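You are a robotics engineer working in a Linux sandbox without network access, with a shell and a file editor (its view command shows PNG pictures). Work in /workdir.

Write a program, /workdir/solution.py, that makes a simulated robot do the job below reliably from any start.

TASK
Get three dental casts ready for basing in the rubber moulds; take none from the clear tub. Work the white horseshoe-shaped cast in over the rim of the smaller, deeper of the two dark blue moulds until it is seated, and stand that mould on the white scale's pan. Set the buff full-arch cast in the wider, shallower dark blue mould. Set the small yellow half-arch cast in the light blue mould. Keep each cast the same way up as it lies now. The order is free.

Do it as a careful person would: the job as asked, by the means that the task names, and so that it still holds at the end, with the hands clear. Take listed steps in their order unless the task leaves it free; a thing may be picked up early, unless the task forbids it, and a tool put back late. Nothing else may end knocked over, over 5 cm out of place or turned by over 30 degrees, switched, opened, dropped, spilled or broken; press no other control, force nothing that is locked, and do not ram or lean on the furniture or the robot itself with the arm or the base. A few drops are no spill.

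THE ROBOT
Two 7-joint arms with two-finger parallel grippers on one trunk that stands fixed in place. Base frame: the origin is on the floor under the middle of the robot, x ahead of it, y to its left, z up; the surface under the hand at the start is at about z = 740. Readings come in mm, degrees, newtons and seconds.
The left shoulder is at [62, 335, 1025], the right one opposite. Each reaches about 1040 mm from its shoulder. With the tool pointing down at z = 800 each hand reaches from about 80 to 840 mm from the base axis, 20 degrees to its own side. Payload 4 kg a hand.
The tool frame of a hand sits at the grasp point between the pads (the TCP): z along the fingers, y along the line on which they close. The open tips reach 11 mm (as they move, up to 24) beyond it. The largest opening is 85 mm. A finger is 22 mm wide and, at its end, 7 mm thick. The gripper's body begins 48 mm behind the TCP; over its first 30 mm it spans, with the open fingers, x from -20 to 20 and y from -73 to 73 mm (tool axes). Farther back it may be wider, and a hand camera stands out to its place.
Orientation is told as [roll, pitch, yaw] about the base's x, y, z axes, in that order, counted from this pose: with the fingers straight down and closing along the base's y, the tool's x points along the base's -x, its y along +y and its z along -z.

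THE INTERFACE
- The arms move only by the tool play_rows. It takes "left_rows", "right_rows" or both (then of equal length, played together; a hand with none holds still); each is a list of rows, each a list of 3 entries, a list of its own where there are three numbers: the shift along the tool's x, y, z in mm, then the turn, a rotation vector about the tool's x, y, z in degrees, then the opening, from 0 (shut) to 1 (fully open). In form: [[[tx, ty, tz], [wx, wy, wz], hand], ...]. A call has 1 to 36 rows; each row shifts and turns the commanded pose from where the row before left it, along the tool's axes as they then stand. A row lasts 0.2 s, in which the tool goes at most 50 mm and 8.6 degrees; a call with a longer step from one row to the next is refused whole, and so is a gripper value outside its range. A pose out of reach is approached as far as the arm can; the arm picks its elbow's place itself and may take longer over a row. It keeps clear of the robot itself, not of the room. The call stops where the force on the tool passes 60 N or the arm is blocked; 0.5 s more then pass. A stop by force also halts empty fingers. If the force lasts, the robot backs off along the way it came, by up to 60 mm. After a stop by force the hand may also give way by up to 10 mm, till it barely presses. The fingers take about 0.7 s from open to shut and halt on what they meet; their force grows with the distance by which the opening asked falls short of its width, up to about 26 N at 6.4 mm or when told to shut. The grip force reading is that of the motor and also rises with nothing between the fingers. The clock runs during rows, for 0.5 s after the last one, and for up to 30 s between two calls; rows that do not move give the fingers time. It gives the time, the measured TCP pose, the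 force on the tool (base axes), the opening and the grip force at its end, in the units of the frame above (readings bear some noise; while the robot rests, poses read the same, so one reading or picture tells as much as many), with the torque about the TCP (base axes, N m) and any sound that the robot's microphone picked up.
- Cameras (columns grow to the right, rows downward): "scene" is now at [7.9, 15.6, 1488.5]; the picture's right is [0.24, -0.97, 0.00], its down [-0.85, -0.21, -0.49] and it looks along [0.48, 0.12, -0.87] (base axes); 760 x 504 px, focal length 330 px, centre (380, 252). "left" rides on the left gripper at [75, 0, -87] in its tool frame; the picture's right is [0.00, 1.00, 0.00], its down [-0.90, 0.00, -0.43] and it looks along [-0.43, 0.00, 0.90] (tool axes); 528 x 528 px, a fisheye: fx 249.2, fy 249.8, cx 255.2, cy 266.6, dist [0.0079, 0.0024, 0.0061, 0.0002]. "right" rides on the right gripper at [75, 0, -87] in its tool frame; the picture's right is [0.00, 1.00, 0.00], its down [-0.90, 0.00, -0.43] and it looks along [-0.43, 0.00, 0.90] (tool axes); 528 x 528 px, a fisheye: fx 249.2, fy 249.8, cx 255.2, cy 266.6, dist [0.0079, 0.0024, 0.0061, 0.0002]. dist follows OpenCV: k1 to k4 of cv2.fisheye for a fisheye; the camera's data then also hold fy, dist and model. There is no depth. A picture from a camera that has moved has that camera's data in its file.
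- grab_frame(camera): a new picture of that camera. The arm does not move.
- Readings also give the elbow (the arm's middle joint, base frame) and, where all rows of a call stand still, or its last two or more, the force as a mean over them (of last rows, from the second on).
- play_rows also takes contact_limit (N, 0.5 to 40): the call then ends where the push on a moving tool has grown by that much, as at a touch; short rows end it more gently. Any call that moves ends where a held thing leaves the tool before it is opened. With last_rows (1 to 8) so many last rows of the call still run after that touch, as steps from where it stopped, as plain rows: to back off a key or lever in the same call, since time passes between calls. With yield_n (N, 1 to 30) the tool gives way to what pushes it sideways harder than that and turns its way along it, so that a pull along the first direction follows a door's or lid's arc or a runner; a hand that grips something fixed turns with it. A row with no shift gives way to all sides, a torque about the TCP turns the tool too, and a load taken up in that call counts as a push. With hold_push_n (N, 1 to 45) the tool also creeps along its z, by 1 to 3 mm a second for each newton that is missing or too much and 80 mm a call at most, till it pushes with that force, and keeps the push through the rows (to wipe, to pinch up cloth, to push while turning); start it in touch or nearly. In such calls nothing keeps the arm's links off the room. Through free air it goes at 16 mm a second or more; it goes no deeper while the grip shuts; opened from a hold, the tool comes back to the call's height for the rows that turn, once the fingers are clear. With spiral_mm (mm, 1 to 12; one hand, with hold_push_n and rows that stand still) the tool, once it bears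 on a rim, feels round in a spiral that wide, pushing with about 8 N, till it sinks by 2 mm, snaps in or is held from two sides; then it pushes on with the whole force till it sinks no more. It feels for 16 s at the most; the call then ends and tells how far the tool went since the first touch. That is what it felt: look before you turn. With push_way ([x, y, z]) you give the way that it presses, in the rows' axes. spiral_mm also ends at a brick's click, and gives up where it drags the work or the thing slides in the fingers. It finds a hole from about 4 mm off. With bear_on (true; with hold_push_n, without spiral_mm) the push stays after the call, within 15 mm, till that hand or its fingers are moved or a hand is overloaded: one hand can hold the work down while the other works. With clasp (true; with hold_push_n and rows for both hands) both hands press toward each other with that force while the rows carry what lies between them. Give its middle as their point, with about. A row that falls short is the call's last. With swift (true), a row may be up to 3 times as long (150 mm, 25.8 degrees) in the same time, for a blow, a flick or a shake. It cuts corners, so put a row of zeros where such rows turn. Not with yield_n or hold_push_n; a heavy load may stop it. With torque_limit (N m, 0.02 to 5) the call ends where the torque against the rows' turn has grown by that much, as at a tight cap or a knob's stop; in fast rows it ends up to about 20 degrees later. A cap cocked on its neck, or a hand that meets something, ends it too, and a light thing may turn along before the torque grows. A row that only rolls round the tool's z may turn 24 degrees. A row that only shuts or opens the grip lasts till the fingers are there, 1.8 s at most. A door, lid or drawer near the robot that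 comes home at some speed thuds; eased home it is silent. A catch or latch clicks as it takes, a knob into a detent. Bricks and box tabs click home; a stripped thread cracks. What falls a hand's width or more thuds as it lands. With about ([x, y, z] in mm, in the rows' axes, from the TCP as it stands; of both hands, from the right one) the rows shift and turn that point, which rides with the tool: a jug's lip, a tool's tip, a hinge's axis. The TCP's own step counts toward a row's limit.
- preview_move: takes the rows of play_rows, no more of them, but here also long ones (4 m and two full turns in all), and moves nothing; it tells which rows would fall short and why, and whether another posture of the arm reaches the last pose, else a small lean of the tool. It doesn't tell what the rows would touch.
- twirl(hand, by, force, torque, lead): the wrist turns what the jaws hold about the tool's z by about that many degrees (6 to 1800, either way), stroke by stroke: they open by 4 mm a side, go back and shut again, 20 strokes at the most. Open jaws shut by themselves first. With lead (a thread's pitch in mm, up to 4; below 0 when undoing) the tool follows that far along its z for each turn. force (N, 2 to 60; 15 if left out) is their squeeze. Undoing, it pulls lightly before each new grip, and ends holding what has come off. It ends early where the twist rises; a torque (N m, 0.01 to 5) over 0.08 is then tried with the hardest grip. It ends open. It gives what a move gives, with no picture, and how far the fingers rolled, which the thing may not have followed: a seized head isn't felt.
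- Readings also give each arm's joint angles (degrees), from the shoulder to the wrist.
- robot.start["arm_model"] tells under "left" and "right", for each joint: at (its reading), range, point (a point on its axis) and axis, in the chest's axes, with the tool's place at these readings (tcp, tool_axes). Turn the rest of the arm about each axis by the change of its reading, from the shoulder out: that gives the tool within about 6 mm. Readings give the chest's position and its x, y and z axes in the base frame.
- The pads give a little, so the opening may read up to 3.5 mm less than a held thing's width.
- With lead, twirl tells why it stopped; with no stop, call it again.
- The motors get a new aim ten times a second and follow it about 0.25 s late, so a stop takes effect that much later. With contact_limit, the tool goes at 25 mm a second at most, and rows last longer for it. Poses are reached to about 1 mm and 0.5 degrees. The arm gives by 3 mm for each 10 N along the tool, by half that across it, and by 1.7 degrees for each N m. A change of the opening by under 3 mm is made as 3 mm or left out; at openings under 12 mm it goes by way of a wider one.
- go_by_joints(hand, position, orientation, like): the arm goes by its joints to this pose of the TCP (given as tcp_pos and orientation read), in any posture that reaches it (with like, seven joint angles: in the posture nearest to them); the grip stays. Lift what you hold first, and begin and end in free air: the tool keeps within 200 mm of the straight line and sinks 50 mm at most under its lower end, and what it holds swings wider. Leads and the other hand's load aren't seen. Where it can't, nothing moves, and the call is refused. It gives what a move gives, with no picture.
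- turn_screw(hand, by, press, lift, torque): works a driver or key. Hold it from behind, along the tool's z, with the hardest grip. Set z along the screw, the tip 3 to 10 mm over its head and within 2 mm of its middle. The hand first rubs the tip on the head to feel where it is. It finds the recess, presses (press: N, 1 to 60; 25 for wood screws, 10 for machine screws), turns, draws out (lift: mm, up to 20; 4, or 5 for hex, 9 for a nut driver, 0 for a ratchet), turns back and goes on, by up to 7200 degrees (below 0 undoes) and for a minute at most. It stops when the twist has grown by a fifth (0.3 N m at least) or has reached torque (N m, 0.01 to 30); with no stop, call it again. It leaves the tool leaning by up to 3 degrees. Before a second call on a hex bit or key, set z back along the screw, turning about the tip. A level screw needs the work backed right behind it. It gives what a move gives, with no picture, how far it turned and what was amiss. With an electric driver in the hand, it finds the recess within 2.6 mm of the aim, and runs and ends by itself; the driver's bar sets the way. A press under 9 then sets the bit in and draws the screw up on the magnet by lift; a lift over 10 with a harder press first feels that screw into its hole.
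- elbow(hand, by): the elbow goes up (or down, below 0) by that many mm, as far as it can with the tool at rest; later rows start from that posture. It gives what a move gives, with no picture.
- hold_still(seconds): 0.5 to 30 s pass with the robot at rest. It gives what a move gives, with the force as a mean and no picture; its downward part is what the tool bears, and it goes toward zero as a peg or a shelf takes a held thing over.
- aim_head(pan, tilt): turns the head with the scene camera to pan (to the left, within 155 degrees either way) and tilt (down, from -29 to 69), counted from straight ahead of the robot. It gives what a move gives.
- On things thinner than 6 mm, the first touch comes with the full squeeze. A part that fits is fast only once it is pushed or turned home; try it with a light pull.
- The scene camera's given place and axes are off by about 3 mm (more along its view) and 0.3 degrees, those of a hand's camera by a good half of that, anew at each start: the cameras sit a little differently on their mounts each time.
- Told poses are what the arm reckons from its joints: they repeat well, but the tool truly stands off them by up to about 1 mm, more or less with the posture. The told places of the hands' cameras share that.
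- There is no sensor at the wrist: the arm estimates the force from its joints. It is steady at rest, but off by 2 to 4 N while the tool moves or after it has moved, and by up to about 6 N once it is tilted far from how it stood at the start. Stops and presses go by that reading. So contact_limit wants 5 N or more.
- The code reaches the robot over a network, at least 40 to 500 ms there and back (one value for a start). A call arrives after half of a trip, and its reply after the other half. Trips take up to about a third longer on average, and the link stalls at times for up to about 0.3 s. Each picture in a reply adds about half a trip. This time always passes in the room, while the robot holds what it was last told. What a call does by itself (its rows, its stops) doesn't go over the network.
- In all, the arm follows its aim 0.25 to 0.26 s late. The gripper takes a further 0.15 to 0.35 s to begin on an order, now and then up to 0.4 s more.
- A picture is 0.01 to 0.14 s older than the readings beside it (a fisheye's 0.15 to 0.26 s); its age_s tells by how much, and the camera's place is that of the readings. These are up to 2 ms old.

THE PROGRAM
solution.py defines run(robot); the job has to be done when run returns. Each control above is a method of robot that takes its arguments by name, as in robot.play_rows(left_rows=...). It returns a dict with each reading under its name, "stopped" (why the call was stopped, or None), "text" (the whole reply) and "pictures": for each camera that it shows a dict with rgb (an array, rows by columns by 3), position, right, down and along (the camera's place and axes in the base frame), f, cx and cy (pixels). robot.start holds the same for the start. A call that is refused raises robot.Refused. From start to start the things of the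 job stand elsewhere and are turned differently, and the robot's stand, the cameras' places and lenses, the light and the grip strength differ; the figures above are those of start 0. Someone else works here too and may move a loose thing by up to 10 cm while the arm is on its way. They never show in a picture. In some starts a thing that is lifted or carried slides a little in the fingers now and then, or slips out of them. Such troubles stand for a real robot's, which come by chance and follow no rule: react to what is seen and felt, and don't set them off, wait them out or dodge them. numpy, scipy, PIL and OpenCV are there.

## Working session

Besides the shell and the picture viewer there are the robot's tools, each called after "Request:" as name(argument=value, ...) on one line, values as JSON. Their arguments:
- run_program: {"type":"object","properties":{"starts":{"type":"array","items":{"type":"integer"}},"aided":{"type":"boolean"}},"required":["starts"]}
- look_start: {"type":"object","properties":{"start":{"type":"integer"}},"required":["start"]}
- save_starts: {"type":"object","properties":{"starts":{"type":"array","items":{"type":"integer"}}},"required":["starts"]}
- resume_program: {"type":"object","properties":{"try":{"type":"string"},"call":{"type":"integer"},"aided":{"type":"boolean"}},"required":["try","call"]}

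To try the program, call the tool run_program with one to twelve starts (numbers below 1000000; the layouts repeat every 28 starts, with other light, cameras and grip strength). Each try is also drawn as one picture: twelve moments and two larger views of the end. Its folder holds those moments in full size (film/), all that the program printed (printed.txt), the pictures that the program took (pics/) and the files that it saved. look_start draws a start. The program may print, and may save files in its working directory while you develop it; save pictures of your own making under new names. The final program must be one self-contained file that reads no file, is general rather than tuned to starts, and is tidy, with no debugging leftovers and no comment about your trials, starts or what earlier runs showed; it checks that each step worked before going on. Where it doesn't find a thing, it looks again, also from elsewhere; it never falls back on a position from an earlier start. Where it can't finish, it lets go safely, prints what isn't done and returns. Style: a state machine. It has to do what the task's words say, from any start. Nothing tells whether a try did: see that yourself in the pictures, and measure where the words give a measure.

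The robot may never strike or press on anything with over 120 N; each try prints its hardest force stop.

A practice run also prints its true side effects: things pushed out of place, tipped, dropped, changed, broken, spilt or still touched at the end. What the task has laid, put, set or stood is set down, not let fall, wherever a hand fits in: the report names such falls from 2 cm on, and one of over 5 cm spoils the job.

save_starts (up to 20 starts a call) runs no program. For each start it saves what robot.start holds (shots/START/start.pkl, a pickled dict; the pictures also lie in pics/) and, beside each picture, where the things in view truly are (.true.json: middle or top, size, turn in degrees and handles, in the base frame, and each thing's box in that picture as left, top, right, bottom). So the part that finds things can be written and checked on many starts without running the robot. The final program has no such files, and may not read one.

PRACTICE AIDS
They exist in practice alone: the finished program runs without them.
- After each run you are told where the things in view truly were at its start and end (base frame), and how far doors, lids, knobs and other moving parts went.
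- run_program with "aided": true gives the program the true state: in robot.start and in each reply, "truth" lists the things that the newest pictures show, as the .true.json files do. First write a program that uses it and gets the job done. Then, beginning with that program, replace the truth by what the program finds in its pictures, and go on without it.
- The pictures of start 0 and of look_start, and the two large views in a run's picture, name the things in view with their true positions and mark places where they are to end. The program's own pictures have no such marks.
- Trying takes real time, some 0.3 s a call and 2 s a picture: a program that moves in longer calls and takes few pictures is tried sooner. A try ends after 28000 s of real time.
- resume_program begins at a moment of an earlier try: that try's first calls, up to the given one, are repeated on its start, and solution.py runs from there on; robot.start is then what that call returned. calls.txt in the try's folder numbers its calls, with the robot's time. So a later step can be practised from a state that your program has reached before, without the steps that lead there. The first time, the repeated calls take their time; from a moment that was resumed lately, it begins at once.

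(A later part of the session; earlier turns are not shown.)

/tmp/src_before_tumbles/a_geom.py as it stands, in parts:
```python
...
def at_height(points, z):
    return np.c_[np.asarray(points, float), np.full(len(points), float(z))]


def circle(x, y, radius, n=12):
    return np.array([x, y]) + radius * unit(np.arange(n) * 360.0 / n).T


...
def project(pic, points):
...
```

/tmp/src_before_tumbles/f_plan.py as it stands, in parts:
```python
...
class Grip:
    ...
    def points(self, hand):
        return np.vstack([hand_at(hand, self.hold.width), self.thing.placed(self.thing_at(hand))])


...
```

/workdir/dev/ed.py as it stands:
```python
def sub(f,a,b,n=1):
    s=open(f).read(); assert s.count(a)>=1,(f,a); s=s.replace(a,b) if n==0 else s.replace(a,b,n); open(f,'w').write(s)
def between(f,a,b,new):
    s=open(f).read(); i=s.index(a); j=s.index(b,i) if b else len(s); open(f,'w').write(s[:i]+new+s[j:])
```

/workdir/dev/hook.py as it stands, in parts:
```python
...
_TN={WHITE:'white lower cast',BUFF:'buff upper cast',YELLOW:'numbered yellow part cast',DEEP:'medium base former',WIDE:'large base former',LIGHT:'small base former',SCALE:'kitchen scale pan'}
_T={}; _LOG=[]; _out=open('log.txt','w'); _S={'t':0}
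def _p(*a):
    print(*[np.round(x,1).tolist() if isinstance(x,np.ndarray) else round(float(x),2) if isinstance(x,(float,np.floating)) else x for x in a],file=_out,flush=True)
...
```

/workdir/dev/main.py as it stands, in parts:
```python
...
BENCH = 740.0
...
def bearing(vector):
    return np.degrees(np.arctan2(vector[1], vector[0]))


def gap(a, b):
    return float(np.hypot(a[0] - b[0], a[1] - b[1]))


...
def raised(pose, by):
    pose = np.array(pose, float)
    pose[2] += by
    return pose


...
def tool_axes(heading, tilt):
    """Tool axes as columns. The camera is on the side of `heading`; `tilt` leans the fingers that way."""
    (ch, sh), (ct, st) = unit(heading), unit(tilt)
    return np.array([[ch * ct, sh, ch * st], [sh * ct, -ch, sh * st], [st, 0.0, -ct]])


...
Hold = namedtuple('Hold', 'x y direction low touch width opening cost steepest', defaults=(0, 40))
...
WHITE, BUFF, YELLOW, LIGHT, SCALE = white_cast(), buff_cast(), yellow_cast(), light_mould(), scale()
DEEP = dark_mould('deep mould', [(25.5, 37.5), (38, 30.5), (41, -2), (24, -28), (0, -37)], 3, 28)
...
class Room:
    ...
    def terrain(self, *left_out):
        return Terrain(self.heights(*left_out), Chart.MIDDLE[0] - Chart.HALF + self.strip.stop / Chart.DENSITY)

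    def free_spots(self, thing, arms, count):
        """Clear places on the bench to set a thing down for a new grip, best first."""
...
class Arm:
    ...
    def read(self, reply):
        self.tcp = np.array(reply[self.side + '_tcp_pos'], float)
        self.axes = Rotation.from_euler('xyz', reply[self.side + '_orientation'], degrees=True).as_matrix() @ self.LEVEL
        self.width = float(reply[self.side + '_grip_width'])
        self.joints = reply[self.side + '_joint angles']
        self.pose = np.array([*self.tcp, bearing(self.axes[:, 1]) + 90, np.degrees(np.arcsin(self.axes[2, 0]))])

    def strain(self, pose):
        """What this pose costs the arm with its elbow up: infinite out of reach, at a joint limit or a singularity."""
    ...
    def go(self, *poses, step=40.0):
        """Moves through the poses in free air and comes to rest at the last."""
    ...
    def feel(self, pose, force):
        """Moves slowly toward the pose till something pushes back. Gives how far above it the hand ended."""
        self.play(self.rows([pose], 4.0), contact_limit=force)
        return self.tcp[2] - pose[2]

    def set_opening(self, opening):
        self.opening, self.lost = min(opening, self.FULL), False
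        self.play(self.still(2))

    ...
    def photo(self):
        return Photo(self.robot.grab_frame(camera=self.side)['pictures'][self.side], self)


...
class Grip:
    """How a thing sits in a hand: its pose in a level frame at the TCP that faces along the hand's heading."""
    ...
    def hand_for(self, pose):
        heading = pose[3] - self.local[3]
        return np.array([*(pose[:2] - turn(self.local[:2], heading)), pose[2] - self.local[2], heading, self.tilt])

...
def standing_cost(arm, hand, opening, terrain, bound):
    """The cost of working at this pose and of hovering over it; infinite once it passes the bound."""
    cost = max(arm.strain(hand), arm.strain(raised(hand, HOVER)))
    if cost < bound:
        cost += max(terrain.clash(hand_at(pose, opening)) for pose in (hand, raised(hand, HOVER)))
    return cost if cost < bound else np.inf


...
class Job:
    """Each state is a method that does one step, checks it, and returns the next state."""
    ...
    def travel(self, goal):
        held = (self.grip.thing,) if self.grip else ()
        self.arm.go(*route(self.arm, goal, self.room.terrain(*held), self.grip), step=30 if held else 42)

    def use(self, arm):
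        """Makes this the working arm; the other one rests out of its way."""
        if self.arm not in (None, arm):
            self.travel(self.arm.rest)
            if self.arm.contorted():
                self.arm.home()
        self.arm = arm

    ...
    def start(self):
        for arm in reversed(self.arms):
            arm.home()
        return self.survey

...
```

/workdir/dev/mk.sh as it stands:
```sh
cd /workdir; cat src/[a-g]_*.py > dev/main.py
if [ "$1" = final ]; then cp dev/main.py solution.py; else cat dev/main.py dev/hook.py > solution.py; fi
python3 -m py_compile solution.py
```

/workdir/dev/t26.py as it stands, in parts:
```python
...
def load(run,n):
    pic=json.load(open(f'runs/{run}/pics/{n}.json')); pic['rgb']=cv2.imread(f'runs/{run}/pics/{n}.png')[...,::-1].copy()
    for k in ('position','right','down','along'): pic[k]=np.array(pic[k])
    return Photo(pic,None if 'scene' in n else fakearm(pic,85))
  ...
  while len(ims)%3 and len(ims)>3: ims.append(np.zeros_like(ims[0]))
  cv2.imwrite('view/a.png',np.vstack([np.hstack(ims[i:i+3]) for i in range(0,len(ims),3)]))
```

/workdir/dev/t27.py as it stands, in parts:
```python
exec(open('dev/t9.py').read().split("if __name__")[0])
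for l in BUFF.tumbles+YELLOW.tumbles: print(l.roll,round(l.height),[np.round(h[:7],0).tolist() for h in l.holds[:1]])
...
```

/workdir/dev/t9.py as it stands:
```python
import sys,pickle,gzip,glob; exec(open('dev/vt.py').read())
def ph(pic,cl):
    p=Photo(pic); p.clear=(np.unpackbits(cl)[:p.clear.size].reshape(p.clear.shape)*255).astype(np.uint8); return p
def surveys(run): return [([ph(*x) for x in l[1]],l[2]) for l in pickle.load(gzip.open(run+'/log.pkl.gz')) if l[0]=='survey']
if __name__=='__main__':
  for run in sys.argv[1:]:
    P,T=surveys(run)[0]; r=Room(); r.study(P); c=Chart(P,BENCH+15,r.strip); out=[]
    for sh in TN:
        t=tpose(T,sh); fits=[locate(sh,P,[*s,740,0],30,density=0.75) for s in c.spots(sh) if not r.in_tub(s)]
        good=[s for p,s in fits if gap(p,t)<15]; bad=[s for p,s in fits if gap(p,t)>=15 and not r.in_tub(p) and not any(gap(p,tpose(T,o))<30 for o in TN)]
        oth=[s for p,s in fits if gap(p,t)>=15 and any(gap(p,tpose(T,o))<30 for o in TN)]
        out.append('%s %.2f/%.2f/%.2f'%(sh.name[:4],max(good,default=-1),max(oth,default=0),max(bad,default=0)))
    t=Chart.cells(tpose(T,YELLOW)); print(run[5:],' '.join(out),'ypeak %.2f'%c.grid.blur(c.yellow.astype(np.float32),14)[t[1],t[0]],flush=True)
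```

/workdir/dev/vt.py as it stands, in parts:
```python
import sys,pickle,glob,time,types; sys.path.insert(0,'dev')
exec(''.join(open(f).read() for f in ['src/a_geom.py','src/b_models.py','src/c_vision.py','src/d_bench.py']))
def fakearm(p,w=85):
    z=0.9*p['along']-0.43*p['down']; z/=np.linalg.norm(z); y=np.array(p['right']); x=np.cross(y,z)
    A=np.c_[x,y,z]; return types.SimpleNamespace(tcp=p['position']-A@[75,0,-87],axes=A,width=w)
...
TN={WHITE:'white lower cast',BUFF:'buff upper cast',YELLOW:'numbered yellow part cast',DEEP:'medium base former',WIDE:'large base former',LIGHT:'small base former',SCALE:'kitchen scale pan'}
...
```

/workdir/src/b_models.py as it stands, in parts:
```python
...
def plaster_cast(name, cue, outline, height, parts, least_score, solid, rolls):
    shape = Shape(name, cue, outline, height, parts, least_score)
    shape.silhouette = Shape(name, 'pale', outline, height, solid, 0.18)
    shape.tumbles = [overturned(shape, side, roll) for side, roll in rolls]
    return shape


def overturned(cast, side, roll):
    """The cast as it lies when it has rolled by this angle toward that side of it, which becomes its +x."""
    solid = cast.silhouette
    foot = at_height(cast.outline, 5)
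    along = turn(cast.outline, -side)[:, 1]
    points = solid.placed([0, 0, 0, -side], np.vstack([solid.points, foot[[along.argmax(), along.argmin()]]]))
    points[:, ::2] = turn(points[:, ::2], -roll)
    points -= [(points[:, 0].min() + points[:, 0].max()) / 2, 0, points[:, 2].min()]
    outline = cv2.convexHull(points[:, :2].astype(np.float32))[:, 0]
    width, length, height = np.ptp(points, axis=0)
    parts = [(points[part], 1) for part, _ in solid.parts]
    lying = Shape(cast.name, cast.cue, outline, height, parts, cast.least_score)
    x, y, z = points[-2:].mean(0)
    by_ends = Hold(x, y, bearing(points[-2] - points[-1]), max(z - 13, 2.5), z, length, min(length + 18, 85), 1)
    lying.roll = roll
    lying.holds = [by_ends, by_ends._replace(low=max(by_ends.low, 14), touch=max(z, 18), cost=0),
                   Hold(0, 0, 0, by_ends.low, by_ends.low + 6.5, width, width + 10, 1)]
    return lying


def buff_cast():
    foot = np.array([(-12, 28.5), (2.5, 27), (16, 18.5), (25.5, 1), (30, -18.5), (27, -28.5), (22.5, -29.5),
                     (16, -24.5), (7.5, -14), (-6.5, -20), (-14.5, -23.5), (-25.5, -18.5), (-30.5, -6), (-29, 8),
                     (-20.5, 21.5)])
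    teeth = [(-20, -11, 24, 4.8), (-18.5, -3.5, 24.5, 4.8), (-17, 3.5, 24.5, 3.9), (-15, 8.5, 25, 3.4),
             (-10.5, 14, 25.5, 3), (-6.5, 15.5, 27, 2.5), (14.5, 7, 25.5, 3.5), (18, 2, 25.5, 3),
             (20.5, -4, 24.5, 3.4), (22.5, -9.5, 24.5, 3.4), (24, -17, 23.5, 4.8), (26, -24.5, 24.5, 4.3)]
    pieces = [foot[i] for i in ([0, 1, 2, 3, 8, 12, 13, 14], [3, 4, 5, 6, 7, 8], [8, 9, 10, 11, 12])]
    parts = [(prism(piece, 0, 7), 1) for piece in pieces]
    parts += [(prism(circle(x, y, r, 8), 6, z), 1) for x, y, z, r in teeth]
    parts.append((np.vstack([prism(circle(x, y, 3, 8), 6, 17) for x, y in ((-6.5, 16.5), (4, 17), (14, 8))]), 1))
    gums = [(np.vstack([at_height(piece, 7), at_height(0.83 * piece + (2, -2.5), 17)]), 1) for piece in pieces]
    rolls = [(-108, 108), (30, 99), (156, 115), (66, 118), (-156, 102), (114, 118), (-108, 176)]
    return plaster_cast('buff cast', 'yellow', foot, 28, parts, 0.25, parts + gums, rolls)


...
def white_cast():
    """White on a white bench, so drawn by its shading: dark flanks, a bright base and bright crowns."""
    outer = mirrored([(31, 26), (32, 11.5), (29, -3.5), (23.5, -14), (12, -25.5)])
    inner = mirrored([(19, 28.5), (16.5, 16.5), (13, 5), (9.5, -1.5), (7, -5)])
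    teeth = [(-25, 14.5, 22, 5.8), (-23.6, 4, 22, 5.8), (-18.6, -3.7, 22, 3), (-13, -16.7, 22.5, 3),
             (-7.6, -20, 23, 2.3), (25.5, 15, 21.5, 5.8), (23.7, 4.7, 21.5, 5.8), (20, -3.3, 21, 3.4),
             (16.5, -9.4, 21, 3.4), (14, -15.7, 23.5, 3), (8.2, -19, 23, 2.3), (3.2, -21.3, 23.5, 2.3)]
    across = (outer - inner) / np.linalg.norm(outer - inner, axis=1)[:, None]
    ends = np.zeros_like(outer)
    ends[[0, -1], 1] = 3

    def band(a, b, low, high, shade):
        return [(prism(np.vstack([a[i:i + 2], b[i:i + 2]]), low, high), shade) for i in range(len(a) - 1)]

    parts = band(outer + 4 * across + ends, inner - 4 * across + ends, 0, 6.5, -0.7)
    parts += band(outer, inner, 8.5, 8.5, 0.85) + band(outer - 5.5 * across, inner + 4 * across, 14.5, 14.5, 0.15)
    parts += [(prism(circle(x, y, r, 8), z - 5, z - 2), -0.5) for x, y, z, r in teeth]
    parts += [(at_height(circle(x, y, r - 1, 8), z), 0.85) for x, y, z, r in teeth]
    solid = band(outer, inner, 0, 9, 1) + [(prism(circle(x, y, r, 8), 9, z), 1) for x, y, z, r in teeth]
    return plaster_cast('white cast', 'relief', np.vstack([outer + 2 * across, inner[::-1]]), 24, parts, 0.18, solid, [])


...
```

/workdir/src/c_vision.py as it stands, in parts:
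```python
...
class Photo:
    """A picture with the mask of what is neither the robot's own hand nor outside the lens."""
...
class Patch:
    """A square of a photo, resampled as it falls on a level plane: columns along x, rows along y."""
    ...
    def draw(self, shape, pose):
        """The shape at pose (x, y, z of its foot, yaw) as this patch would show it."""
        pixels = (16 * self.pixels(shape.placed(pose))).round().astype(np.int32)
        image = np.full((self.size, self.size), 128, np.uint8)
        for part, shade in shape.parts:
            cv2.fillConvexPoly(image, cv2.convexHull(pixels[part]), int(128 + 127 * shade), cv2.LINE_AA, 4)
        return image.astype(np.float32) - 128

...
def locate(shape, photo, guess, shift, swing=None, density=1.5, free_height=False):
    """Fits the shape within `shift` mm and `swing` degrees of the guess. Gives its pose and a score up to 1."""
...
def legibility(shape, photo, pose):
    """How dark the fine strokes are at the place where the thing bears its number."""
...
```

```bash
cd /workdir && cat > dev/sab2.py <<'EOF'
# usage: python3 dev/sab2.py "{start:[(thing,times,seed),...]}" [stop] -> solution.py that first tips casts over on purpose
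import sys,json
S=eval(sys.argv[1],{k:k for k in 'WHITE BUFF YELLOW DEEP'.split()}); K={}
for s,v in S.items():
    T={t['name']:t for c in ['scene','left','right'] for t in json.load(open(f'shots/{s%28}/pics/000_{c}.true.json'))['things']}
    K[tuple(T['white lower cast']['centre'][:2])]=v
open('solution.py','w').write(open('dev/main.py').read()+open('dev/hook.py').read()+'''
_K=%r; _STOP=%r; _SAB=[]; _choose=Job.choose; _run=run; _D={}
def _tumble(self,thing,times,seed):
    room=self.room; rng=np.random.default_rng(seed); ter=room.terrain(thing); opts=[]
    holds={WHITE:[Hold(0,8,0,3,7,63,82),Hold(0,-16,90,2.5,6,32,50),Hold(0,0,45,3,7,68,85),Hold(0,0,135,3,7,68,85)],BUFF:[Hold(0,0,d,3,6,62,85) for d in range(0,180,15)]}[thing]
    for hold,arm,flip,tilt in itertools.product(holds,self.arms,(0,180),(-35,-25)):
        g=Grip(arm,thing,hold,flip,tilt); c=standing_cost(arm,g.hand_for(room.poses[thing]),hold.opening,ter,12)
        if c==np.inf: continue
        for spot,h in itertools.product(room.free_spots(thing,self.arms,4),range(-180,180,30)):
            r=np.array([*spot,BENCH+22,h,65.]); c2=standing_cost(arm,r,hold.opening,ter,12)
            if c2<12 and times>1: c2+=standing_cost(arm,r*[1,1,1,1,0]+[0,0,8,0,-30],85,ter,12)
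            if c2<12: opts.append((c+c2+6*rng.random()+(tilt>-30)*3+20*np.random.default_rng([seed,int(hold.direction),flip]).random(),g,r))
    if not opts: return _p('  !! no tumble')
    _,g,r=min(opts,key=lambda o:o[0]); self.use(g.arm); a=self.arm; a.set_opening(g.hold.opening); h=g.hand_for(room.poses[thing])
    self.travel(raised(h,45)); a.feel(h,9); a.set_opening(0); self.grip=g; g.width=a.width; a.go(raised(a.pose,45),step=12)
    self.travel(raised(r,45)); a.feel(raised(r,-14),7); c=a.tcp+10*a.axes[:,2]; self.grip=None; a.set_opening(85); a.go(raised(a.pose,60),step=12)
    if times>1:
        h=np.array([*(c-8*tool_axes(r[3],-30)[:,2]),r[3],-30.]); h[2]=max(h[2],BENCH+28)
        a.go(raised(h,70)); a.feel(h,9); a.set_opening(0); a.go(raised(a.pose,40),step=12); h[4]=50; a.go(raised(h,40)); a.feel(raised(h,-20),7); c=a.tcp+10*a.axes[:,2]; a.set_opening(85); a.go(raised(a.pose,60),step=12)
    room.poses[thing]=np.array([*c[:2],BENCH,0]); out=[]
    for dh,tl in ((0,0),(70,20),(-70,10))[:3*_STOP]:
        p=np.array([*c[:2],BENCH+85,bearing(c[:2]-a.shoulder[:2])+dh,tl])
        if a.strain(p)<10: a.go(raised(a.pose,15),p); P=a.photo(); out.append((P.pic,np.packbits(P.clear>0)))
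    a.photo(); _LOG.append(('tumbled',thing.name,out,dict(_T[_TN[thing]]))); _p('  !! SABOTAGE',thing.name,times,g.hold.direction,'tilt',_T[_TN[thing]].get('tilt'),_T[_TN[thing]]['centre'])
def _ch(self):
    if _SAB:
        while _SAB:
            s=_SAB.pop(0); _tumble(self,globals()[s[0]],*s[1:])
        return self.survey
    return self.finish if _STOP else _choose(self)
Job.choose=_ch
def run(robot):
    w=[t for t in robot.start['truth'] if t['name']=='white lower cast'][0]['centre']
    _SAB[:]=_K[min(_K,key=lambda k:gap(k,w))]
    _run(robot)
'''%(K,len(sys.argv)>2))
EOF
sh dev/mk.sh; python3 dev/sab2.py "{0:[(WHITE,1,1),(BUFF,2,1)],2:[(WHITE,2,2),(BUFF,1,2)],7:[(WHITE,1,3),(BUFF,1,3)],9:[(WHITE,2,4),(BUFF,2,4)],12:[(WHITE,1,5),(BUFF,1,5)],16:[(WHITE,1,6),(BUFF,1,6)]}" stop; python3 -m py_compile solution.py
```

```text
(no output)
```

Request:
run_program(starts=[0,2,7,9,12,16], aided=true)

```text
start 0: the program ran to its end; ended at 127 s after 56 calls; force stops 0; side effects: none; picture: runs/028_start0/film.png
truly, at the start (base frame, mm): white lower cast middle [528.0, 259.0, 752.0], turned -88.0 degrees; medium base former middle [535.0, 158.0, 754.0], turned 111.0 degrees; kitchen scale pan top [558.0, -200.0, 758.0], turned -90.0 degrees; buff upper cast middle [623.0, 306.0, 754.0], turned -78.0 degrees; large base former middle [735.0, -20.0, 750.0], turned 105.0 degrees; numbered yellow part cast middle [418.0, 309.0, 751.0], turned -46.0 degrees; small base former middle [372.0, 29.0, 756.0], turned 99.0 degrees; blue impression tray middle [601.0, 472.0, 782.0], turned 139.0 degrees; white cast scrap middle [542.0, 456.0, 767.0], turned -66.0 degrees; yellow cast scrap middle [591.0, 495.0, 784.0], turned -157.0 degrees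; yellow cast scrap middle [577.0, 446.0, 774.0], turned -121.0 degrees; yellow cast scrap middle [595.0, 424.0, 778.0], turned -130.0 degrees; yellow cast scrap middle [572.0, 494.0, 772.0], turned -146.0 degrees; buff cast scrap middle [573.0, 467.0, 765.0], turned -144.0 degrees; clear tub middle [603.0, 466.0, 774.0], turned -147.0 degrees; green putty bite block middle [567.0, 482.0, 754.0], turned -147.0 degrees
truly, at the end (base frame, mm): white lower cast middle [575.0, 5.0, 764.0], turned 50.0 degrees; medium base former middle [535.0, 158.0, 754.0], turned 111.0 degrees; kitchen scale pan top [558.0, -200.0, 758.0], turned -90.0 degrees; buff upper cast middle [614.0, 314.0, 754.0], turned -99.0 degrees; large base former middle [735.0, -20.0, 750.0], turned 105.0 degrees; numbered yellow part cast middle [418.0, 309.0, 751.0], turned -46.0 degrees; small base former middle [372.0, 29.0, 756.0], turned 99.0 degrees; hollow printed model middle [406.0, 393.0, 754.0], turned -90.0 degrees; printed arch model middle [438.0, 512.0, 751.0], turned -90.0 degrees; white cast scrap middle [542.0, 456.0, 767.0], turned -66.0 degrees; collet ring middle [438.0, 644.0, 753.0], turned to 0.0 degrees (shut 0.0, open 60.0); handpiece middle [434.0, 648.0, 753.0], turned 53.0 degrees; yellow cast scrap middle [572.0, 494.0, 772.0], turned -146.0 degrees; yellow cast scrap middle [577.0, 446.0, 774.0], turned -121.0 degrees; yellow cast scrap middle [591.0, 495.0, 784.0], turned -157.0 degrees; blue impression tray middle [601.0, 472.0, 782.0], turned 139.0 degrees
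truly, parts that move: collet ring turns from 0 (shut) to 60 (open) degrees: 0 at the start, 0 to 0 on the way, 0 at the end; kitchen scale tare button slides from 0 (shut) to 2 (open) mm: -0 at the start, -0 to -0 on the way, -0 at the end
Setback: the left arm was stopped: stopped in row 4 (left hand): the held thing left the tool; the commanded pose is now the measured one
Not done: the yellow cast is not set in place on the light blue mould.
Not done: the buff cast is not set in place on the wide mould.
Not done: the white cast is not set in place on the deep mould.
Not done: the deep mould is not set in place on the scale.

start 2: the program ran to its end; ended at 161 s after 63 calls; force stops 0; side effects: none; picture: runs/028_start2/film.png
truly, at the start (base frame, mm): white lower cast middle [457.0, 288.0, 752.0], turned 8.0 degrees; medium base former middle [589.0, 180.0, 754.0], turned -97.0 degrees; kitchen scale pan top [558.0, -150.0, 758.0], turned -90.0 degrees; buff upper cast middle [716.0, 255.0, 754.0], turned 154.0 degrees; large base former middle [541.0, 68.0, 750.0], turned -178.0 degrees; numbered yellow part cast middle [346.0, 244.0, 751.0], turned 175.0 degrees; small base former middle [355.0, 57.0, 756.0], turned 30.0 degrees; yellow cast scrap middle [595.0, 474.0, 778.0], turned -130.0 degrees; blue impression tray middle [601.0, 521.0, 782.0], turned 139.0 degrees; yellow cast scrap middle [578.0, 495.0, 774.0], turned -121.0 degrees; white cast scrap middle [542.0, 506.0, 767.0], turned -66.0 degrees; yellow cast scrap middle [591.0, 544.0, 784.0], turned -157.0 degrees; buff cast scrap middle [574.0, 517.0, 765.0], turned -144.0 degrees; yellow upper cast middle [585.0, 483.0, 757.0], turned 33.0 degrees; yellow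 cast scrap middle [572.0, 544.0, 772.0], turned -146.0 degrees; clear tub middle [604.0, 515.0, 774.0], turned -148.0 degrees
truly, at the end (base frame, mm): white lower cast middle [461.0, 292.0, 752.0], turned 13.0 degrees; medium base former middle [589.0, 180.0, 754.0], turned -97.0 degrees; kitchen scale pan top [558.0, -150.0, 758.0], turned -90.0 degrees; buff upper cast middle [714.0, 262.0, 754.0], turned 144.0 degrees; large base former middle [541.0, 68.0, 750.0], turned -178.0 degrees; numbered yellow part cast middle [346.0, 244.0, 751.0], turned 175.0 degrees; small base former middle [355.0, 57.0, 756.0], turned 30.0 degrees; hollow printed model middle [406.0, 443.0, 754.0], turned -90.0 degrees; printed arch model middle [438.0, 562.0, 751.0], turned -90.0 degrees; white cast scrap middle [542.0, 506.0, 767.0], turned -66.0 degrees; yellow cast scrap middle [578.0, 495.0, 774.0], turned -121.0 degrees; yellow cast scrap middle [572.0, 544.0, 772.0], turned -146.0 degrees; buff cast scrap middle [574.0, 517.0, 765.0], turned -144.0 degrees; blue impression tray middle [601.0, 521.0, 782.0], turned 139.0 degrees; yellow cast scrap middle [595.0, 474.0, 778.0], turned -130.0 degrees; yellow cast scrap middle [591.0, 544.0, 784.0], turned -157.0 degrees
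truly, parts that move: kitchen scale tare button slides from 0 (shut) to 2 (open) mm: -0 at the start, -0 to -0 on the way, -0 at the end; collet ring turns from 0 (shut) to 60 (open) degrees: 0 at the start, 0 to 0 on the way, 0 at the end
Setback: the right arm was stopped: stopped in row 4 (right hand): the held thing left the tool; the commanded pose is now the measured one
Setback: the left arm was stopped: stopped in row 5 (left hand): the held thing left the tool; the commanded pose is now the measured one
Not done: the yellow cast is not set in place on the light blue mould.
Not done: the buff cast is not set in place on the wide mould.
Not done: the white cast is not set in place on the deep mould.
Not done: the deep mould is not set in place on the scale.

start 7: the program ran to its end; ended at 162 s after 65 calls; force stops 0; side effects: none; picture: runs/028_start7/film.png
truly, at the start (base frame, mm): white lower cast middle [428.0, 223.0, 752.0], turned 145.0 degrees; medium base former middle [539.0, 154.0, 754.0], turned -86.0 degrees; kitchen scale pan top [608.0, -200.0, 758.0], turned -90.0 degrees; buff upper cast middle [643.0, 318.0, 754.0], turned 157.0 degrees; large base former middle [665.0, 29.0, 750.0], turned 152.0 degrees; numbered yellow part cast middle [381.0, 116.0, 751.0], turned -115.0 degrees; small base former middle [479.0, 8.0, 756.0], turned -25.0 degrees; hollow printed model middle [456.0, 393.0, 754.0], turned -90.0 degrees; white cast scrap middle [592.0, 456.0, 767.0], turned -66.0 degrees; kitchen scale tare button middle [504.0, -255.0, 759.0], slid to -0.0 (shut 0.0, open 2.0); yellow cast scrap middle [645.0, 424.0, 778.0], turned -130.0 degrees; yellow cast scrap middle [627.0, 446.0, 774.0], turned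 -121.0 degrees; printed arch model middle [488.0, 512.0, 751.0], turned -90.0 degrees; kitchen scale middle [590.0, -200.0, 749.0], turned -90.0 degrees; blue impression tray middle [651.0, 472.0, 782.0], turned 139.0 degrees; yellow upper cast middle [635.0, 433.0, 757.0], turned 33.0 degrees
truly, at the end (base frame, mm): white lower cast middle [393.0, -97.0, 751.0], turned -63.0 degrees; medium base former middle [539.0, 154.0, 754.0], turned -86.0 degrees; kitchen scale pan top [608.0, -200.0, 758.0], turned -90.0 degrees; buff upper cast middle [712.0, 252.0, 754.0], turned -74.0 degrees; large base former middle [665.0, 29.0, 750.0], turned 152.0 degrees; numbered yellow part cast middle [381.0, 116.0, 751.0], turned -115.0 degrees; small base former middle [479.0, 8.0, 756.0], turned -25.0 degrees; hollow printed model middle [456.0, 393.0, 754.0], turned -90.0 degrees; printed arch model middle [488.0, 512.0, 751.0], turned -90.0 degrees; collet ring middle [488.0, 644.0, 753.0], turned to 0.0 degrees (shut 0.0, open 60.0); handpiece middle [484.0, 648.0, 753.0], turned 53.0 degrees; white cast scrap middle [592.0, 456.0, 767.0], turned -66.0 degrees; kitchen scale tare button middle [504.0, -255.0, 759.0], slid to -0.0 (shut 0.0, open 2.0); yellow cast scrap middle [622.0, 494.0, 772.0], turned -146.0 degrees; yellow cast scrap middle [627.0, 446.0, 774.0], turned -121.0 degrees; yellow cast scrap middle [641.0, 495.0, 784.0], turned -157.0 degrees
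truly, parts that move: kitchen scale tare button slides from 0 (shut) to 2 (open) mm: -0 at the start, -0 to -0 on the way, -0 at the end; collet ring turns from 0 (shut) to 60 (open) degrees: 0 at the start, 0 to 0 on the way, 0 at the end
Not done: the yellow cast is not set in place on the light blue mould.
Not done: the buff cast is not set in place on the wide mould.
Not done: the white cast is not set in place on the deep mould.
Not done: the deep mould is not set in place on the scale.

start 9: the program ran to its end; ended at 228 s after 82 calls; force stops 0; side effects: upper cast tipped; next lower was dropped, not set down; picture: runs/028_start9/film.png
truly, at the start (base frame, mm): white lower cast middle [418.0, 274.0, 752.0], turned 64.0 degrees; medium base former middle [571.0, 134.0, 754.0], turned 175.0 degrees; kitchen scale pan top [558.0, -200.0, 758.0], turned -90.0 degrees; buff upper cast middle [792.0, 404.0, 754.0], turned -87.0 degrees; large base former middle [701.0, -29.0, 750.0], turned 56.0 degrees; numbered yellow part cast middle [522.0, 247.0, 751.0], turned 20.0 degrees; small base former middle [365.0, 25.0, 756.0], turned 160.0 degrees; yellow cast scrap middle [595.0, 424.0, 778.0], turned -130.0 degrees; yellow cast scrap middle [577.0, 446.0, 774.0], turned -121.0 degrees; white cast scrap middle [542.0, 456.0, 767.0], turned -66.0 degrees; blue impression tray middle [601.0, 472.0, 782.0], turned 139.0 degrees; yellow upper cast middle [585.0, 433.0, 757.0], turned 33.0 degrees; buff cast scrap middle [573.0, 467.0, 765.0], turned -144.0 degrees; hollow printed model middle [406.0, 393.0, 754.0], turned -90.0 degrees; yellow cast scrap middle [591.0, 495.0, 784.0], turned -157.0 degrees; kitchen scale middle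 [540.0, -200.0, 749.0], turned -90.0 degrees
truly, at the end (base frame, mm): white lower cast middle [529.0, 30.0, 751.0], turned -19.0 degrees; medium base former middle [574.0, 139.0, 754.0], turned 175.0 degrees; kitchen scale pan top [558.0, -200.0, 758.0], turned -90.0 degrees; buff upper cast middle [437.0, 116.0, 753.0], turned -114.0 degrees; large base former middle [701.0, -29.0, 750.0], turned 56.0 degrees; numbered yellow part cast middle [522.0, 247.0, 751.0], turned 20.0 degrees; small base former middle [365.0, 25.0, 756.0], turned 160.0 degrees; hollow printed model middle [406.0, 393.0, 754.0], turned -90.0 degrees; printed arch model middle [438.0, 512.0, 751.0], turned -90.0 degrees; white cast scrap middle [542.0, 456.0, 767.0], turned -66.0 degrees; collet ring middle [438.0, 644.0, 753.0], turned to 0.0 degrees (shut 0.0, open 60.0); handpiece middle [434.0, 648.0, 753.0], turned 53.0 degrees; yellow cast scrap middle [572.0, 494.0, 772.0], turned -146.0 degrees; yellow cast scrap middle [577.0, 446.0, 774.0], turned -121.0 degrees; yellow cast scrap middle [591.0, 495.0, 784.0], turned -157.0 degrees; buff cast scrap middle [573.0, 467.0, 765.0], turned -144.0 degrees
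truly, parts that move: collet ring turns from 0 (shut) to 60 (open) degrees: 0 at the start, 0 to 0 on the way, 0 at the end; kitchen scale tare button slides from 0 (shut) to 2 (open) mm: -0 at the start, -0 to -0 on the way, -0 at the end
Setback: the left arm was stopped: stopped in row 19 (left hand): the held thing left the tool; the commanded pose is now the measured one
Not done: the yellow cast is not set in place on the light blue mould.
Not done: the buff cast is not set in place on the wide mould.
Not done: the white cast is not set in place on the deep mould.
Not done: the deep mould is not set in place on the scale.

start 12: the program ran to its end; ended at 119 s after 47 calls; force stops 0; side effects: print hollow was pushed out of place; picture: runs/028_start12/film.png
truly, at the start (base frame, mm): white lower cast middle [610.0, 173.0, 752.0], turned -57.0 degrees; medium base former middle [415.0, 121.0, 754.0], turned 38.0 degrees; kitchen scale pan top [608.0, -250.0, 758.0], turned -90.0 degrees; buff upper cast middle [821.0, 383.0, 754.0], turned 77.0 degrees; large base former middle [412.0, -67.0, 750.0], turned -103.0 degrees; numbered yellow part cast middle [667.0, 7.0, 751.0], turned 110.0 degrees; small base former middle [535.0, -66.0, 756.0], turned 135.0 degrees; hollow printed model middle [456.0, 343.0, 754.0], turned -90.0 degrees; kitchen scale tare button middle [504.0, -305.0, 759.0], slid to -0.0 (shut 0.0, open 2.0); kitchen scale middle [590.0, -250.0, 749.0], turned -90.0 degrees; yellow cast scrap middle [645.0, 374.0, 778.0], turned -130.0 degrees; white cast scrap middle [592.0, 406.0, 767.0], turned -66.0 degrees; yellow cast scrap middle [628.0, 395.0, 774.0], turned -121.0 degrees; blue impression tray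 middle [651.0, 421.0, 782.0], turned 139.0 degrees; yellow upper cast middle [635.0, 383.0, 757.0], turned 33.0 degrees; buff cast scrap middle [623.0, 417.0, 765.0], turned -144.0 degrees
truly, at the end (base frame, mm): white lower cast middle [428.0, 348.0, 752.0], turned -4.0 degrees; medium base former middle [415.0, 121.0, 754.0], turned 38.0 degrees; kitchen scale pan top [608.0, -250.0, 758.0], turned -90.0 degrees; buff upper cast middle [821.0, 383.0, 754.0], turned 77.0 degrees; large base former middle [412.0, -67.0, 750.0], turned -103.0 degrees; numbered yellow part cast middle [667.0, 7.0, 751.0], turned 110.0 degrees; small base former middle [535.0, -66.0, 756.0], turned 135.0 degrees; hollow printed model middle [414.0, 394.0, 754.0], turned -108.0 degrees; printed arch model middle [488.0, 462.0, 751.0], turned -90.0 degrees; handpiece middle [484.0, 598.0, 753.0], turned 53.0 degrees; collet ring middle [488.0, 594.0, 753.0], turned to 0.0 degrees (shut 0.0, open 60.0); kitchen scale tare button middle [504.0, -305.0, 759.0], slid to -0.0 (shut 0.0, open 2.0); white cast scrap middle [592.0, 406.0, 767.0], turned -66.0 degrees; yellow cast scrap middle [622.0, 444.0, 772.0], turned -146.0 degrees; yellow cast scrap middle [641.0, 444.0, 784.0], turned -157.0 degrees; yellow cast scrap middle [628.0, 395.0, 774.0], turned -121.0 degrees
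truly, parts that move: kitchen scale tare button slides from 0 (shut) to 2 (open) mm: -0 at the start, -0 to -0 on the way, -0 at the end; collet ring turns from 0 (shut) to 60 (open) degrees: 0 at the start, 0 to 0 on the way, 0 at the end
Not done: the yellow cast is not set in place on the light blue mould.
Not done: the buff cast is not set in place on the wide mould.
Not done: the white cast is not set in place on the deep mould.
Not done: the deep mould is not set in place on the scale.

start 16: the program ran to its end; ended at 157 s after 66 calls; force stops 0; side effects: upper cast tipped; picture: runs/028_start16/film.png
truly, at the start (base frame, mm): white lower cast middle [683.0, 274.0, 752.0], turned -59.0 degrees; medium base former middle [377.0, 283.0, 754.0], turned -88.0 degrees; kitchen scale pan top [608.0, -150.0, 758.0], turned -90.0 degrees; buff upper cast middle [468.0, 280.0, 754.0], turned -15.0 degrees; large base former middle [668.0, 77.0, 750.0], turned -92.0 degrees; numbered yellow part cast middle [450.0, 140.0, 751.0], turned 136.0 degrees; small base former middle [457.0, 4.0, 756.0], turned -164.0 degrees; kitchen scale middle [590.0, -150.0, 749.0], turned -90.0 degrees; kitchen scale tare button middle [504.0, -205.0, 759.0], slid to -0.0 (shut 0.0, open 2.0); hollow printed model middle [456.0, 443.0, 754.0], turned -90.0 degrees; yellow cast scrap middle [645.0, 474.0, 778.0], turned -130.0 degrees; white cast scrap middle [592.0, 506.0, 767.0], turned -66.0 degrees; yellow cast scrap middle [628.0, 495.0, 774.0], turned -121.0 degrees; blue impression tray middle [651.0, 521.0, 782.0], turned 139.0 degrees; yellow upper cast middle [635.0, 483.0, 757.0], turned 33.0 degrees; buff cast scrap middle [624.0, 517.0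, 765.0], turned -144.0 degrees
truly, at the end (base frame, mm): white lower cast middle [602.0, 289.0, 751.0], turned 178.0 degrees; medium base former middle [377.0, 283.0, 754.0], turned -88.0 degrees; kitchen scale pan top [608.0, -150.0, 758.0], turned -90.0 degrees; buff upper cast middle [539.0, 94.0, 763.0], turned 140.0 degrees; large base former middle [668.0, 77.0, 750.0], turned -92.0 degrees; numbered yellow part cast middle [450.0, 140.0, 751.0], turned 136.0 degrees; small base former middle [457.0, 4.0, 756.0], turned -164.0 degrees; hollow printed model middle [456.0, 443.0, 754.0], turned -90.0 degrees; printed arch model middle [488.0, 562.0, 751.0], turned -90.0 degrees; white cast scrap middle [592.0, 506.0, 767.0], turned -66.0 degrees; collet ring middle [488.0, 694.0, 753.0], turned to 0.0 degrees (shut 0.0, open 60.0); handpiece middle [484.0, 698.0, 753.0], turned 53.0 degrees; yellow cast scrap middle [628.0, 495.0, 774.0], turned -121.0 degrees; yellow cast scrap middle [622.0, 544.0, 772.0], turned -146.0 degrees; blue impression tray middle [651.0, 521.0, 782.0], turned 139.0 degrees; yellow cast scrap middle [641.0, 544.0, 784.0], turned -157.0 degrees
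truly, parts that move: kitchen scale tare button slides from 0 (shut) to 2 (open) mm: -0 at the start, -0 to -0 on the way, -0 at the end; collet ring turns from 0 (shut) to 60 (open) degrees: 0 at the start, 0 to 0 on the way, 0 at the end
Not done: the yellow cast is not set in place on the light blue mould.
Not done: the buff cast is not set in place on the wide mould.
Not done: the white cast is not set in place on the deep mould.
Not done: the deep mould is not set in place on the scale.
```

```bash
cd /workdir && grep -H "SABOT\|no tumble" runs/028*/log.txt | cut -c6-; cat > dev/t28.py <<'EOF'
exec(open('dev/t9.py').read().split("if __name__")[0])
def tumbled(pat='028*'):
    for f in sorted(glob.glob('runs/'+pat+'/log.pkl.gz')):
        for l in pickle.load(gzip.open(f)):
            if l[0]=='tumbled' and l[2] and (l[3].get('tilt') or 0)>30: yield f[5:-11],[s for s in TN if s.name==l[1]][0],[ph(*x) for x in l[2]],l[3]
if __name__=='__main__':
  cols=[]
  for r,sh,P,t in tumbled():
    ims=[]
    for p in P[:3]:
        c=project(p.pic,np.array([t['centre']]))[0].round().astype(int); im=cv2.copyMakeBorder(p.pic['rgb'],200,200,200,200,0)[c[1]+130:c[1]+270,c[0]+130:c[0]+270,::-1]
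        im=cv2.resize((255*(im/255.)**0.8).astype(np.uint8),(215,215),interpolation=cv2.INTER_CUBIC); cv2.putText(im,'%s %d'%(r[4:],t['tilt']),(3,14),0,0.5,(0,255,255),1); ims.append(im)
    cols.append(np.vstack(ims+[0*ims[0]]*(3-len(ims))))
  cv2.imwrite('view/a.png',np.hstack(cols))
EOF
python3 dev/t28.py
```

```text
028_start0/log.txt:  !! SABOTAGE white cast 1 90 tilt 116 [575.0, 5.0, 764.0]
028_start12/log.txt:  !! SABOTAGE white cast 1 135 tilt 0 [428.0, 348.0, 752.0]
028_start12/log.txt:  !! no tumble
028_start16/log.txt:  !! SABOTAGE white cast 1 0 tilt 176 [602.0, 289.0, 751.0]
028_start16/log.txt:  !! SABOTAGE buff cast 1 150 tilt 113 [539.0, 94.0, 763.0]
028_start7/log.txt:  !! SABOTAGE white cast 1 0 tilt 176 [393.0, -97.0, 751.0]
028_start7/log.txt:  !! SABOTAGE buff cast 1 45 tilt 0 [712.0, 252.0, 754.0]
028_start9/log.txt:  !! SABOTAGE buff cast 2 30 tilt 176 [437.0, 116.0, 753.0]
```

View /workdir/view/a.png

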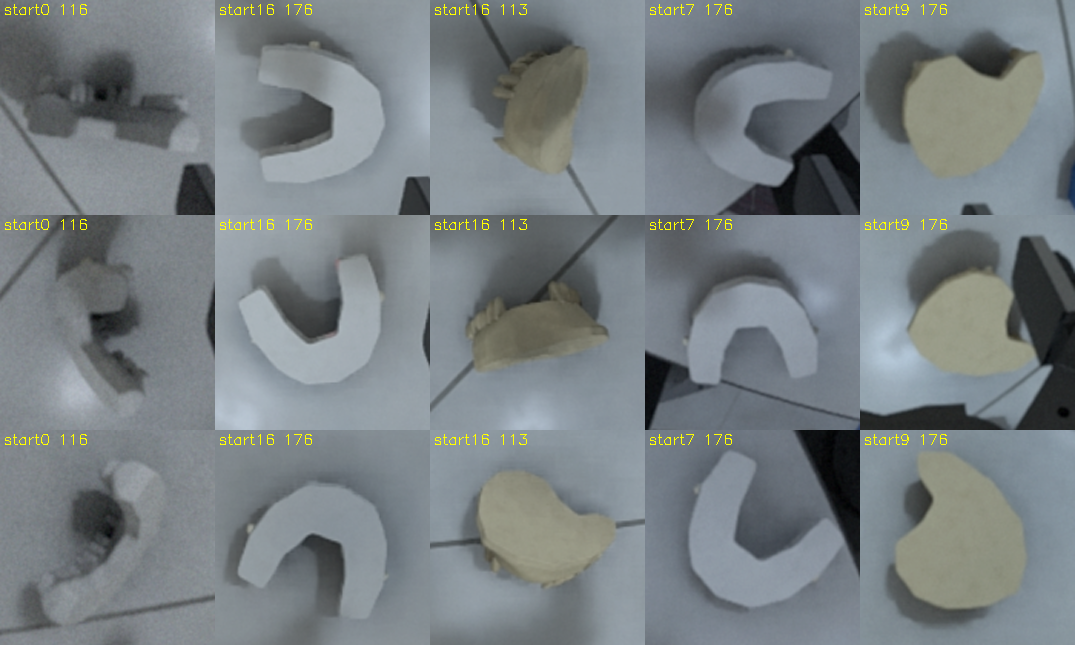

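```bash
cd /workdir && cat > /tmp/e6.py <<'EOF'
exec(open('dev/ed.py').read())
sub('src/b_models.py',"""    parts = [(points[part], 1) for part, _ in solid.parts]
""","""    parts = [(points[part], 1) for part, _ in solid.parts]
    if cast.cue == 'relief':
        halo = at_height(circle(0, 0, 4, 6), 0)
        parts = [((part[:, None] + halo).reshape(-1, 3), -0.7) for part, _ in parts] + parts
""")
sub('src/b_models.py',"(114, 118), (-108, 176)]\n    return plaster_cast('buff cast', 'yellow', foot, 28, parts, 0.25, parts + gums, rolls)",
"""(114, 118), (72, 178)]
    shape = plaster_cast('buff cast', 'yellow', foot, 28, parts, 0.25, parts + gums, rolls)
    shape.label = at_height([(15, 6), (25.5, -22)], 24)
    return shape""")
sub('src/b_models.py',"""    return plaster_cast('white cast', 'relief', np.vstack([outer + 2 * across, inner[::-1]]), 24, parts, 0.18, solid, [])""",
"""    outline = np.vstack([outer + 2 * across, inner[::-1]])
    shape = plaster_cast('white cast', 'relief', outline, 24, parts, 0.18, solid, [(-90, 177), (-30, 114), (-150, 114)])
    shape.label = at_height([(25.5, 15), (16, -11)], 21.5)
    return shape""")
EOF
python3 /tmp/e6.py; cat > dev/t29.py <<'EOF'
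exec(open('dev/t28.py').read().split("if __name__=='__main__':\n  cols")[0])
ims=[]
for r,sh,P,t in tumbled(sys.argv[1]):
    for p in P:
        g=[*t['centre'][:2],740,0]; fits=[(l,*locate(l,p,g,16)) for l in (sh,*sh.tumbles)]
        print(r,sh.name[:5],t['tilt'],' '.join('%d:%.2f'%(l.roll,s) for l,q,s in fits),'leg',legibility(sh,p,fits[0][1]),flush=True)
        l,q,s=max(fits,key=lambda f:f[2]); pa=Patch(p,q,q[2]+.6*l.height,52,2.0); im=(255*(pa.rgb[...,::-1]/255)**0.7).astype(np.uint8).copy()
        im[np.abs(cv2.Laplacian(pa.draw(l,q).clip(0,None),-1))>60]=(0,0,255); ims.append(im)
cv2.imwrite('view/a.png',np.hstack([np.vstack(ims[i:i+3]) for i in range(0,len(ims),3)]))
EOF
python3 dev/t29.py '028*'
```

```text
028_start0 white 116 0:0.10 177:0.12 114:0.11 114:0.19 leg 0.01478439848870039
028_start0 white 116 0:0.11 177:0.12 114:0.09 114:0.14 leg 0.015515318140387535
028_start0 white 116 0:0.12 177:0.17 114:0.23 114:0.22 leg 0.014026306569576263
028_start16 white 176 0:0.21 177:0.40 114:0.20 114:0.24 leg 0.0025635012425482273
028_start16 white 176 0:0.19 177:0.51 114:0.20 114:0.17 leg 0.0051938374526798725
028_start16 white 176 0:0.27 177:0.51 114:0.26 114:0.22 leg 0.00436227023601532
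028_start16 buff  113 0:0.22 108:0.46 99:0.22 115:0.20 118:0.18 102:0.23 118:0.24 178:0.19 leg 0.017926296219229698
028_start16 buff  113 0:0.20 108:0.40 99:0.22 115:0.25 118:0.22 102:0.26 118:0.29 178:0.17 leg 0.011654923669993877
028_start16 buff  113 0:0.20 108:0.52 99:0.19 115:0.28 118:0.18 102:0.23 118:0.23 178:0.27 leg 0.0027581092435866594
028_start7 white 176 0:0.22 177:0.39 114:0.27 114:0.21 leg 0.003925248049199581
028_start7 white 176 0:0.25 177:0.47 114:0.22 114:0.24 leg 0.003532359842211008
028_start7 white 176 0:0.23 177:0.53 114:0.25 114:0.22 leg 0.004994312766939402
028_start9 buff  176 0:0.25 108:0.26 99:0.20 115:0.28 118:0.18 102:0.20 118:0.23 178:0.46 leg 0.00814402848482132
028_start9 buff  176 0:0.24 108:0.21 99:0.18 115:0.40 118:0.24 102:0.29 118:0.24 178:0.40 leg 0.007031330838799477
028_start9 buff  176 0:0.22 108:0.20 99:0.23 115:0.31 118:0.20 102:0.20 118:0.27 178:0.50 leg 0.016470639035105705
```

View /workdir/view/a.png

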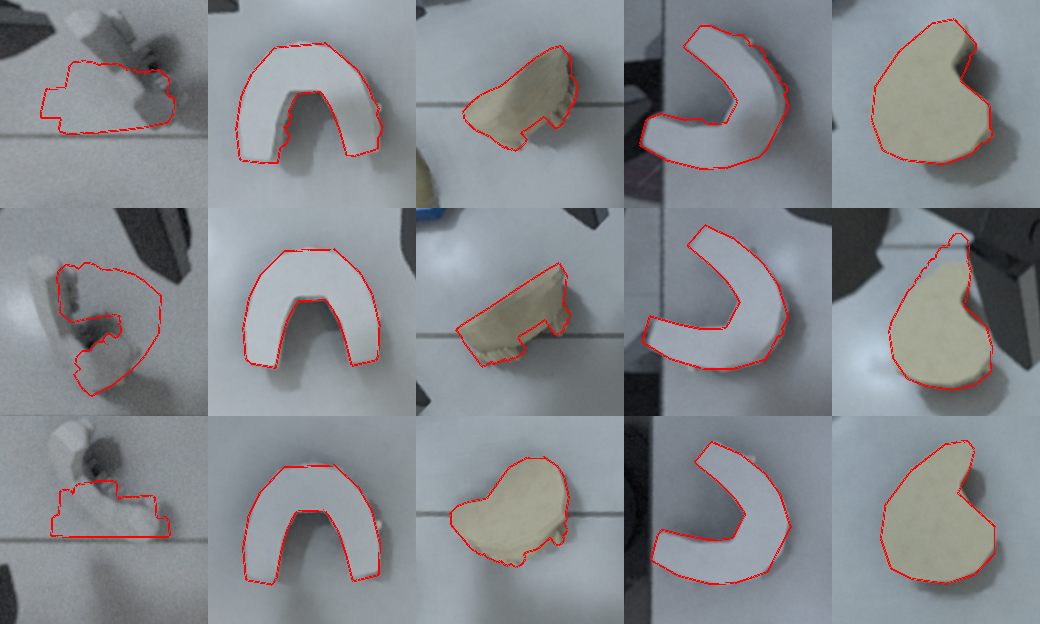

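```bash
cd /workdir && python3 - <<'EOF'
exec(open('dev/ed.py').read())
sub('src/b_models.py',"[(-90, 177), (-30, 114), (-150, 114)]","[(-90, 177)]")
EOF
cat > dev/t27.py <<'EOF'
exec(open('dev/t9.py').read().split("if __name__")[0])
sh=globals()[sys.argv[1]]; R=[]
for f in sorted(glob.glob('runs/019*/log.pkl.gz')+glob.glob('runs/02[056]*/log.pkl.gz')):
    for l in pickle.load(gzip.open(f)):
        if l[0]=='fit' and l[1]==sh.name and not l[8] and l[6]>0.27:
            P=ph(l[2],l[3]); g=[*l[5][:3],0]
            if np.sum(P.clear>0)<40000: P=Photo(l[2],fakearm(l[2],70))
            F=[locate(t,P,g,16) for t in (sh,*sh.tumbles)]; s=[x[1] for x in F]; leg=legibility(sh,P,F[0][0]); R.append([s[0],max(s[1:]),leg or np.nan])
            if s[0]-max(s[1:])<0.05 or (leg or 0)<0.025: print(f[5:18],l[5].round(),np.round(R[-1],3),flush=True)
R=np.array(R); print(len(R),np.nanpercentile(R,[1,5,50,95],axis=0).round(3))
EOF
(timeout 570 python3 dev/t27.py BUFF >/tmp/a.txt & timeout 570 python3 dev/t27.py WHITE > /tmp/b.txt; wait); cat /tmp/a.txt /tmp/b.txt | cut -c1-100 | tail -70
```

```text
020_start23/l [ 820. -171.  744.  -52.] [0.37  0.449 0.221]
94 [[0.334 0.231 0.094]
 [0.373 0.255 0.124]
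 [0.539 0.303 0.181]
 [0.588 0.373 0.264]]
019_start0/lo [536. 154. 743. 110.] [0.313 0.349 0.084]
020_start24/l [ 542.  122.  743. -152.] [0.388 0.348 0.116]
020_start6/lo [ 401.  257.  743. -177.] [0.348 0.313 0.201]
025_start0/lo [535. 155. 743. 111.] [0.312 0.326 0.081]
025_start2/lo [589. 181. 743. -98.] [0.419 0.398 0.127]
025_start21/l [466. 322. 740. 169.] [0.371 0.337 0.147]
026_start132/ [623. 306. 740. 128.] [0.375 0.389 0.118]
026_start132/ [670. 229. 740. -89.] [0.358 0.38  0.163]
100 [[0.313 0.149 0.082]
 [0.358 0.181 0.087]
 [0.443 0.291 0.128]
 [0.549 0.406 0.194]]
```

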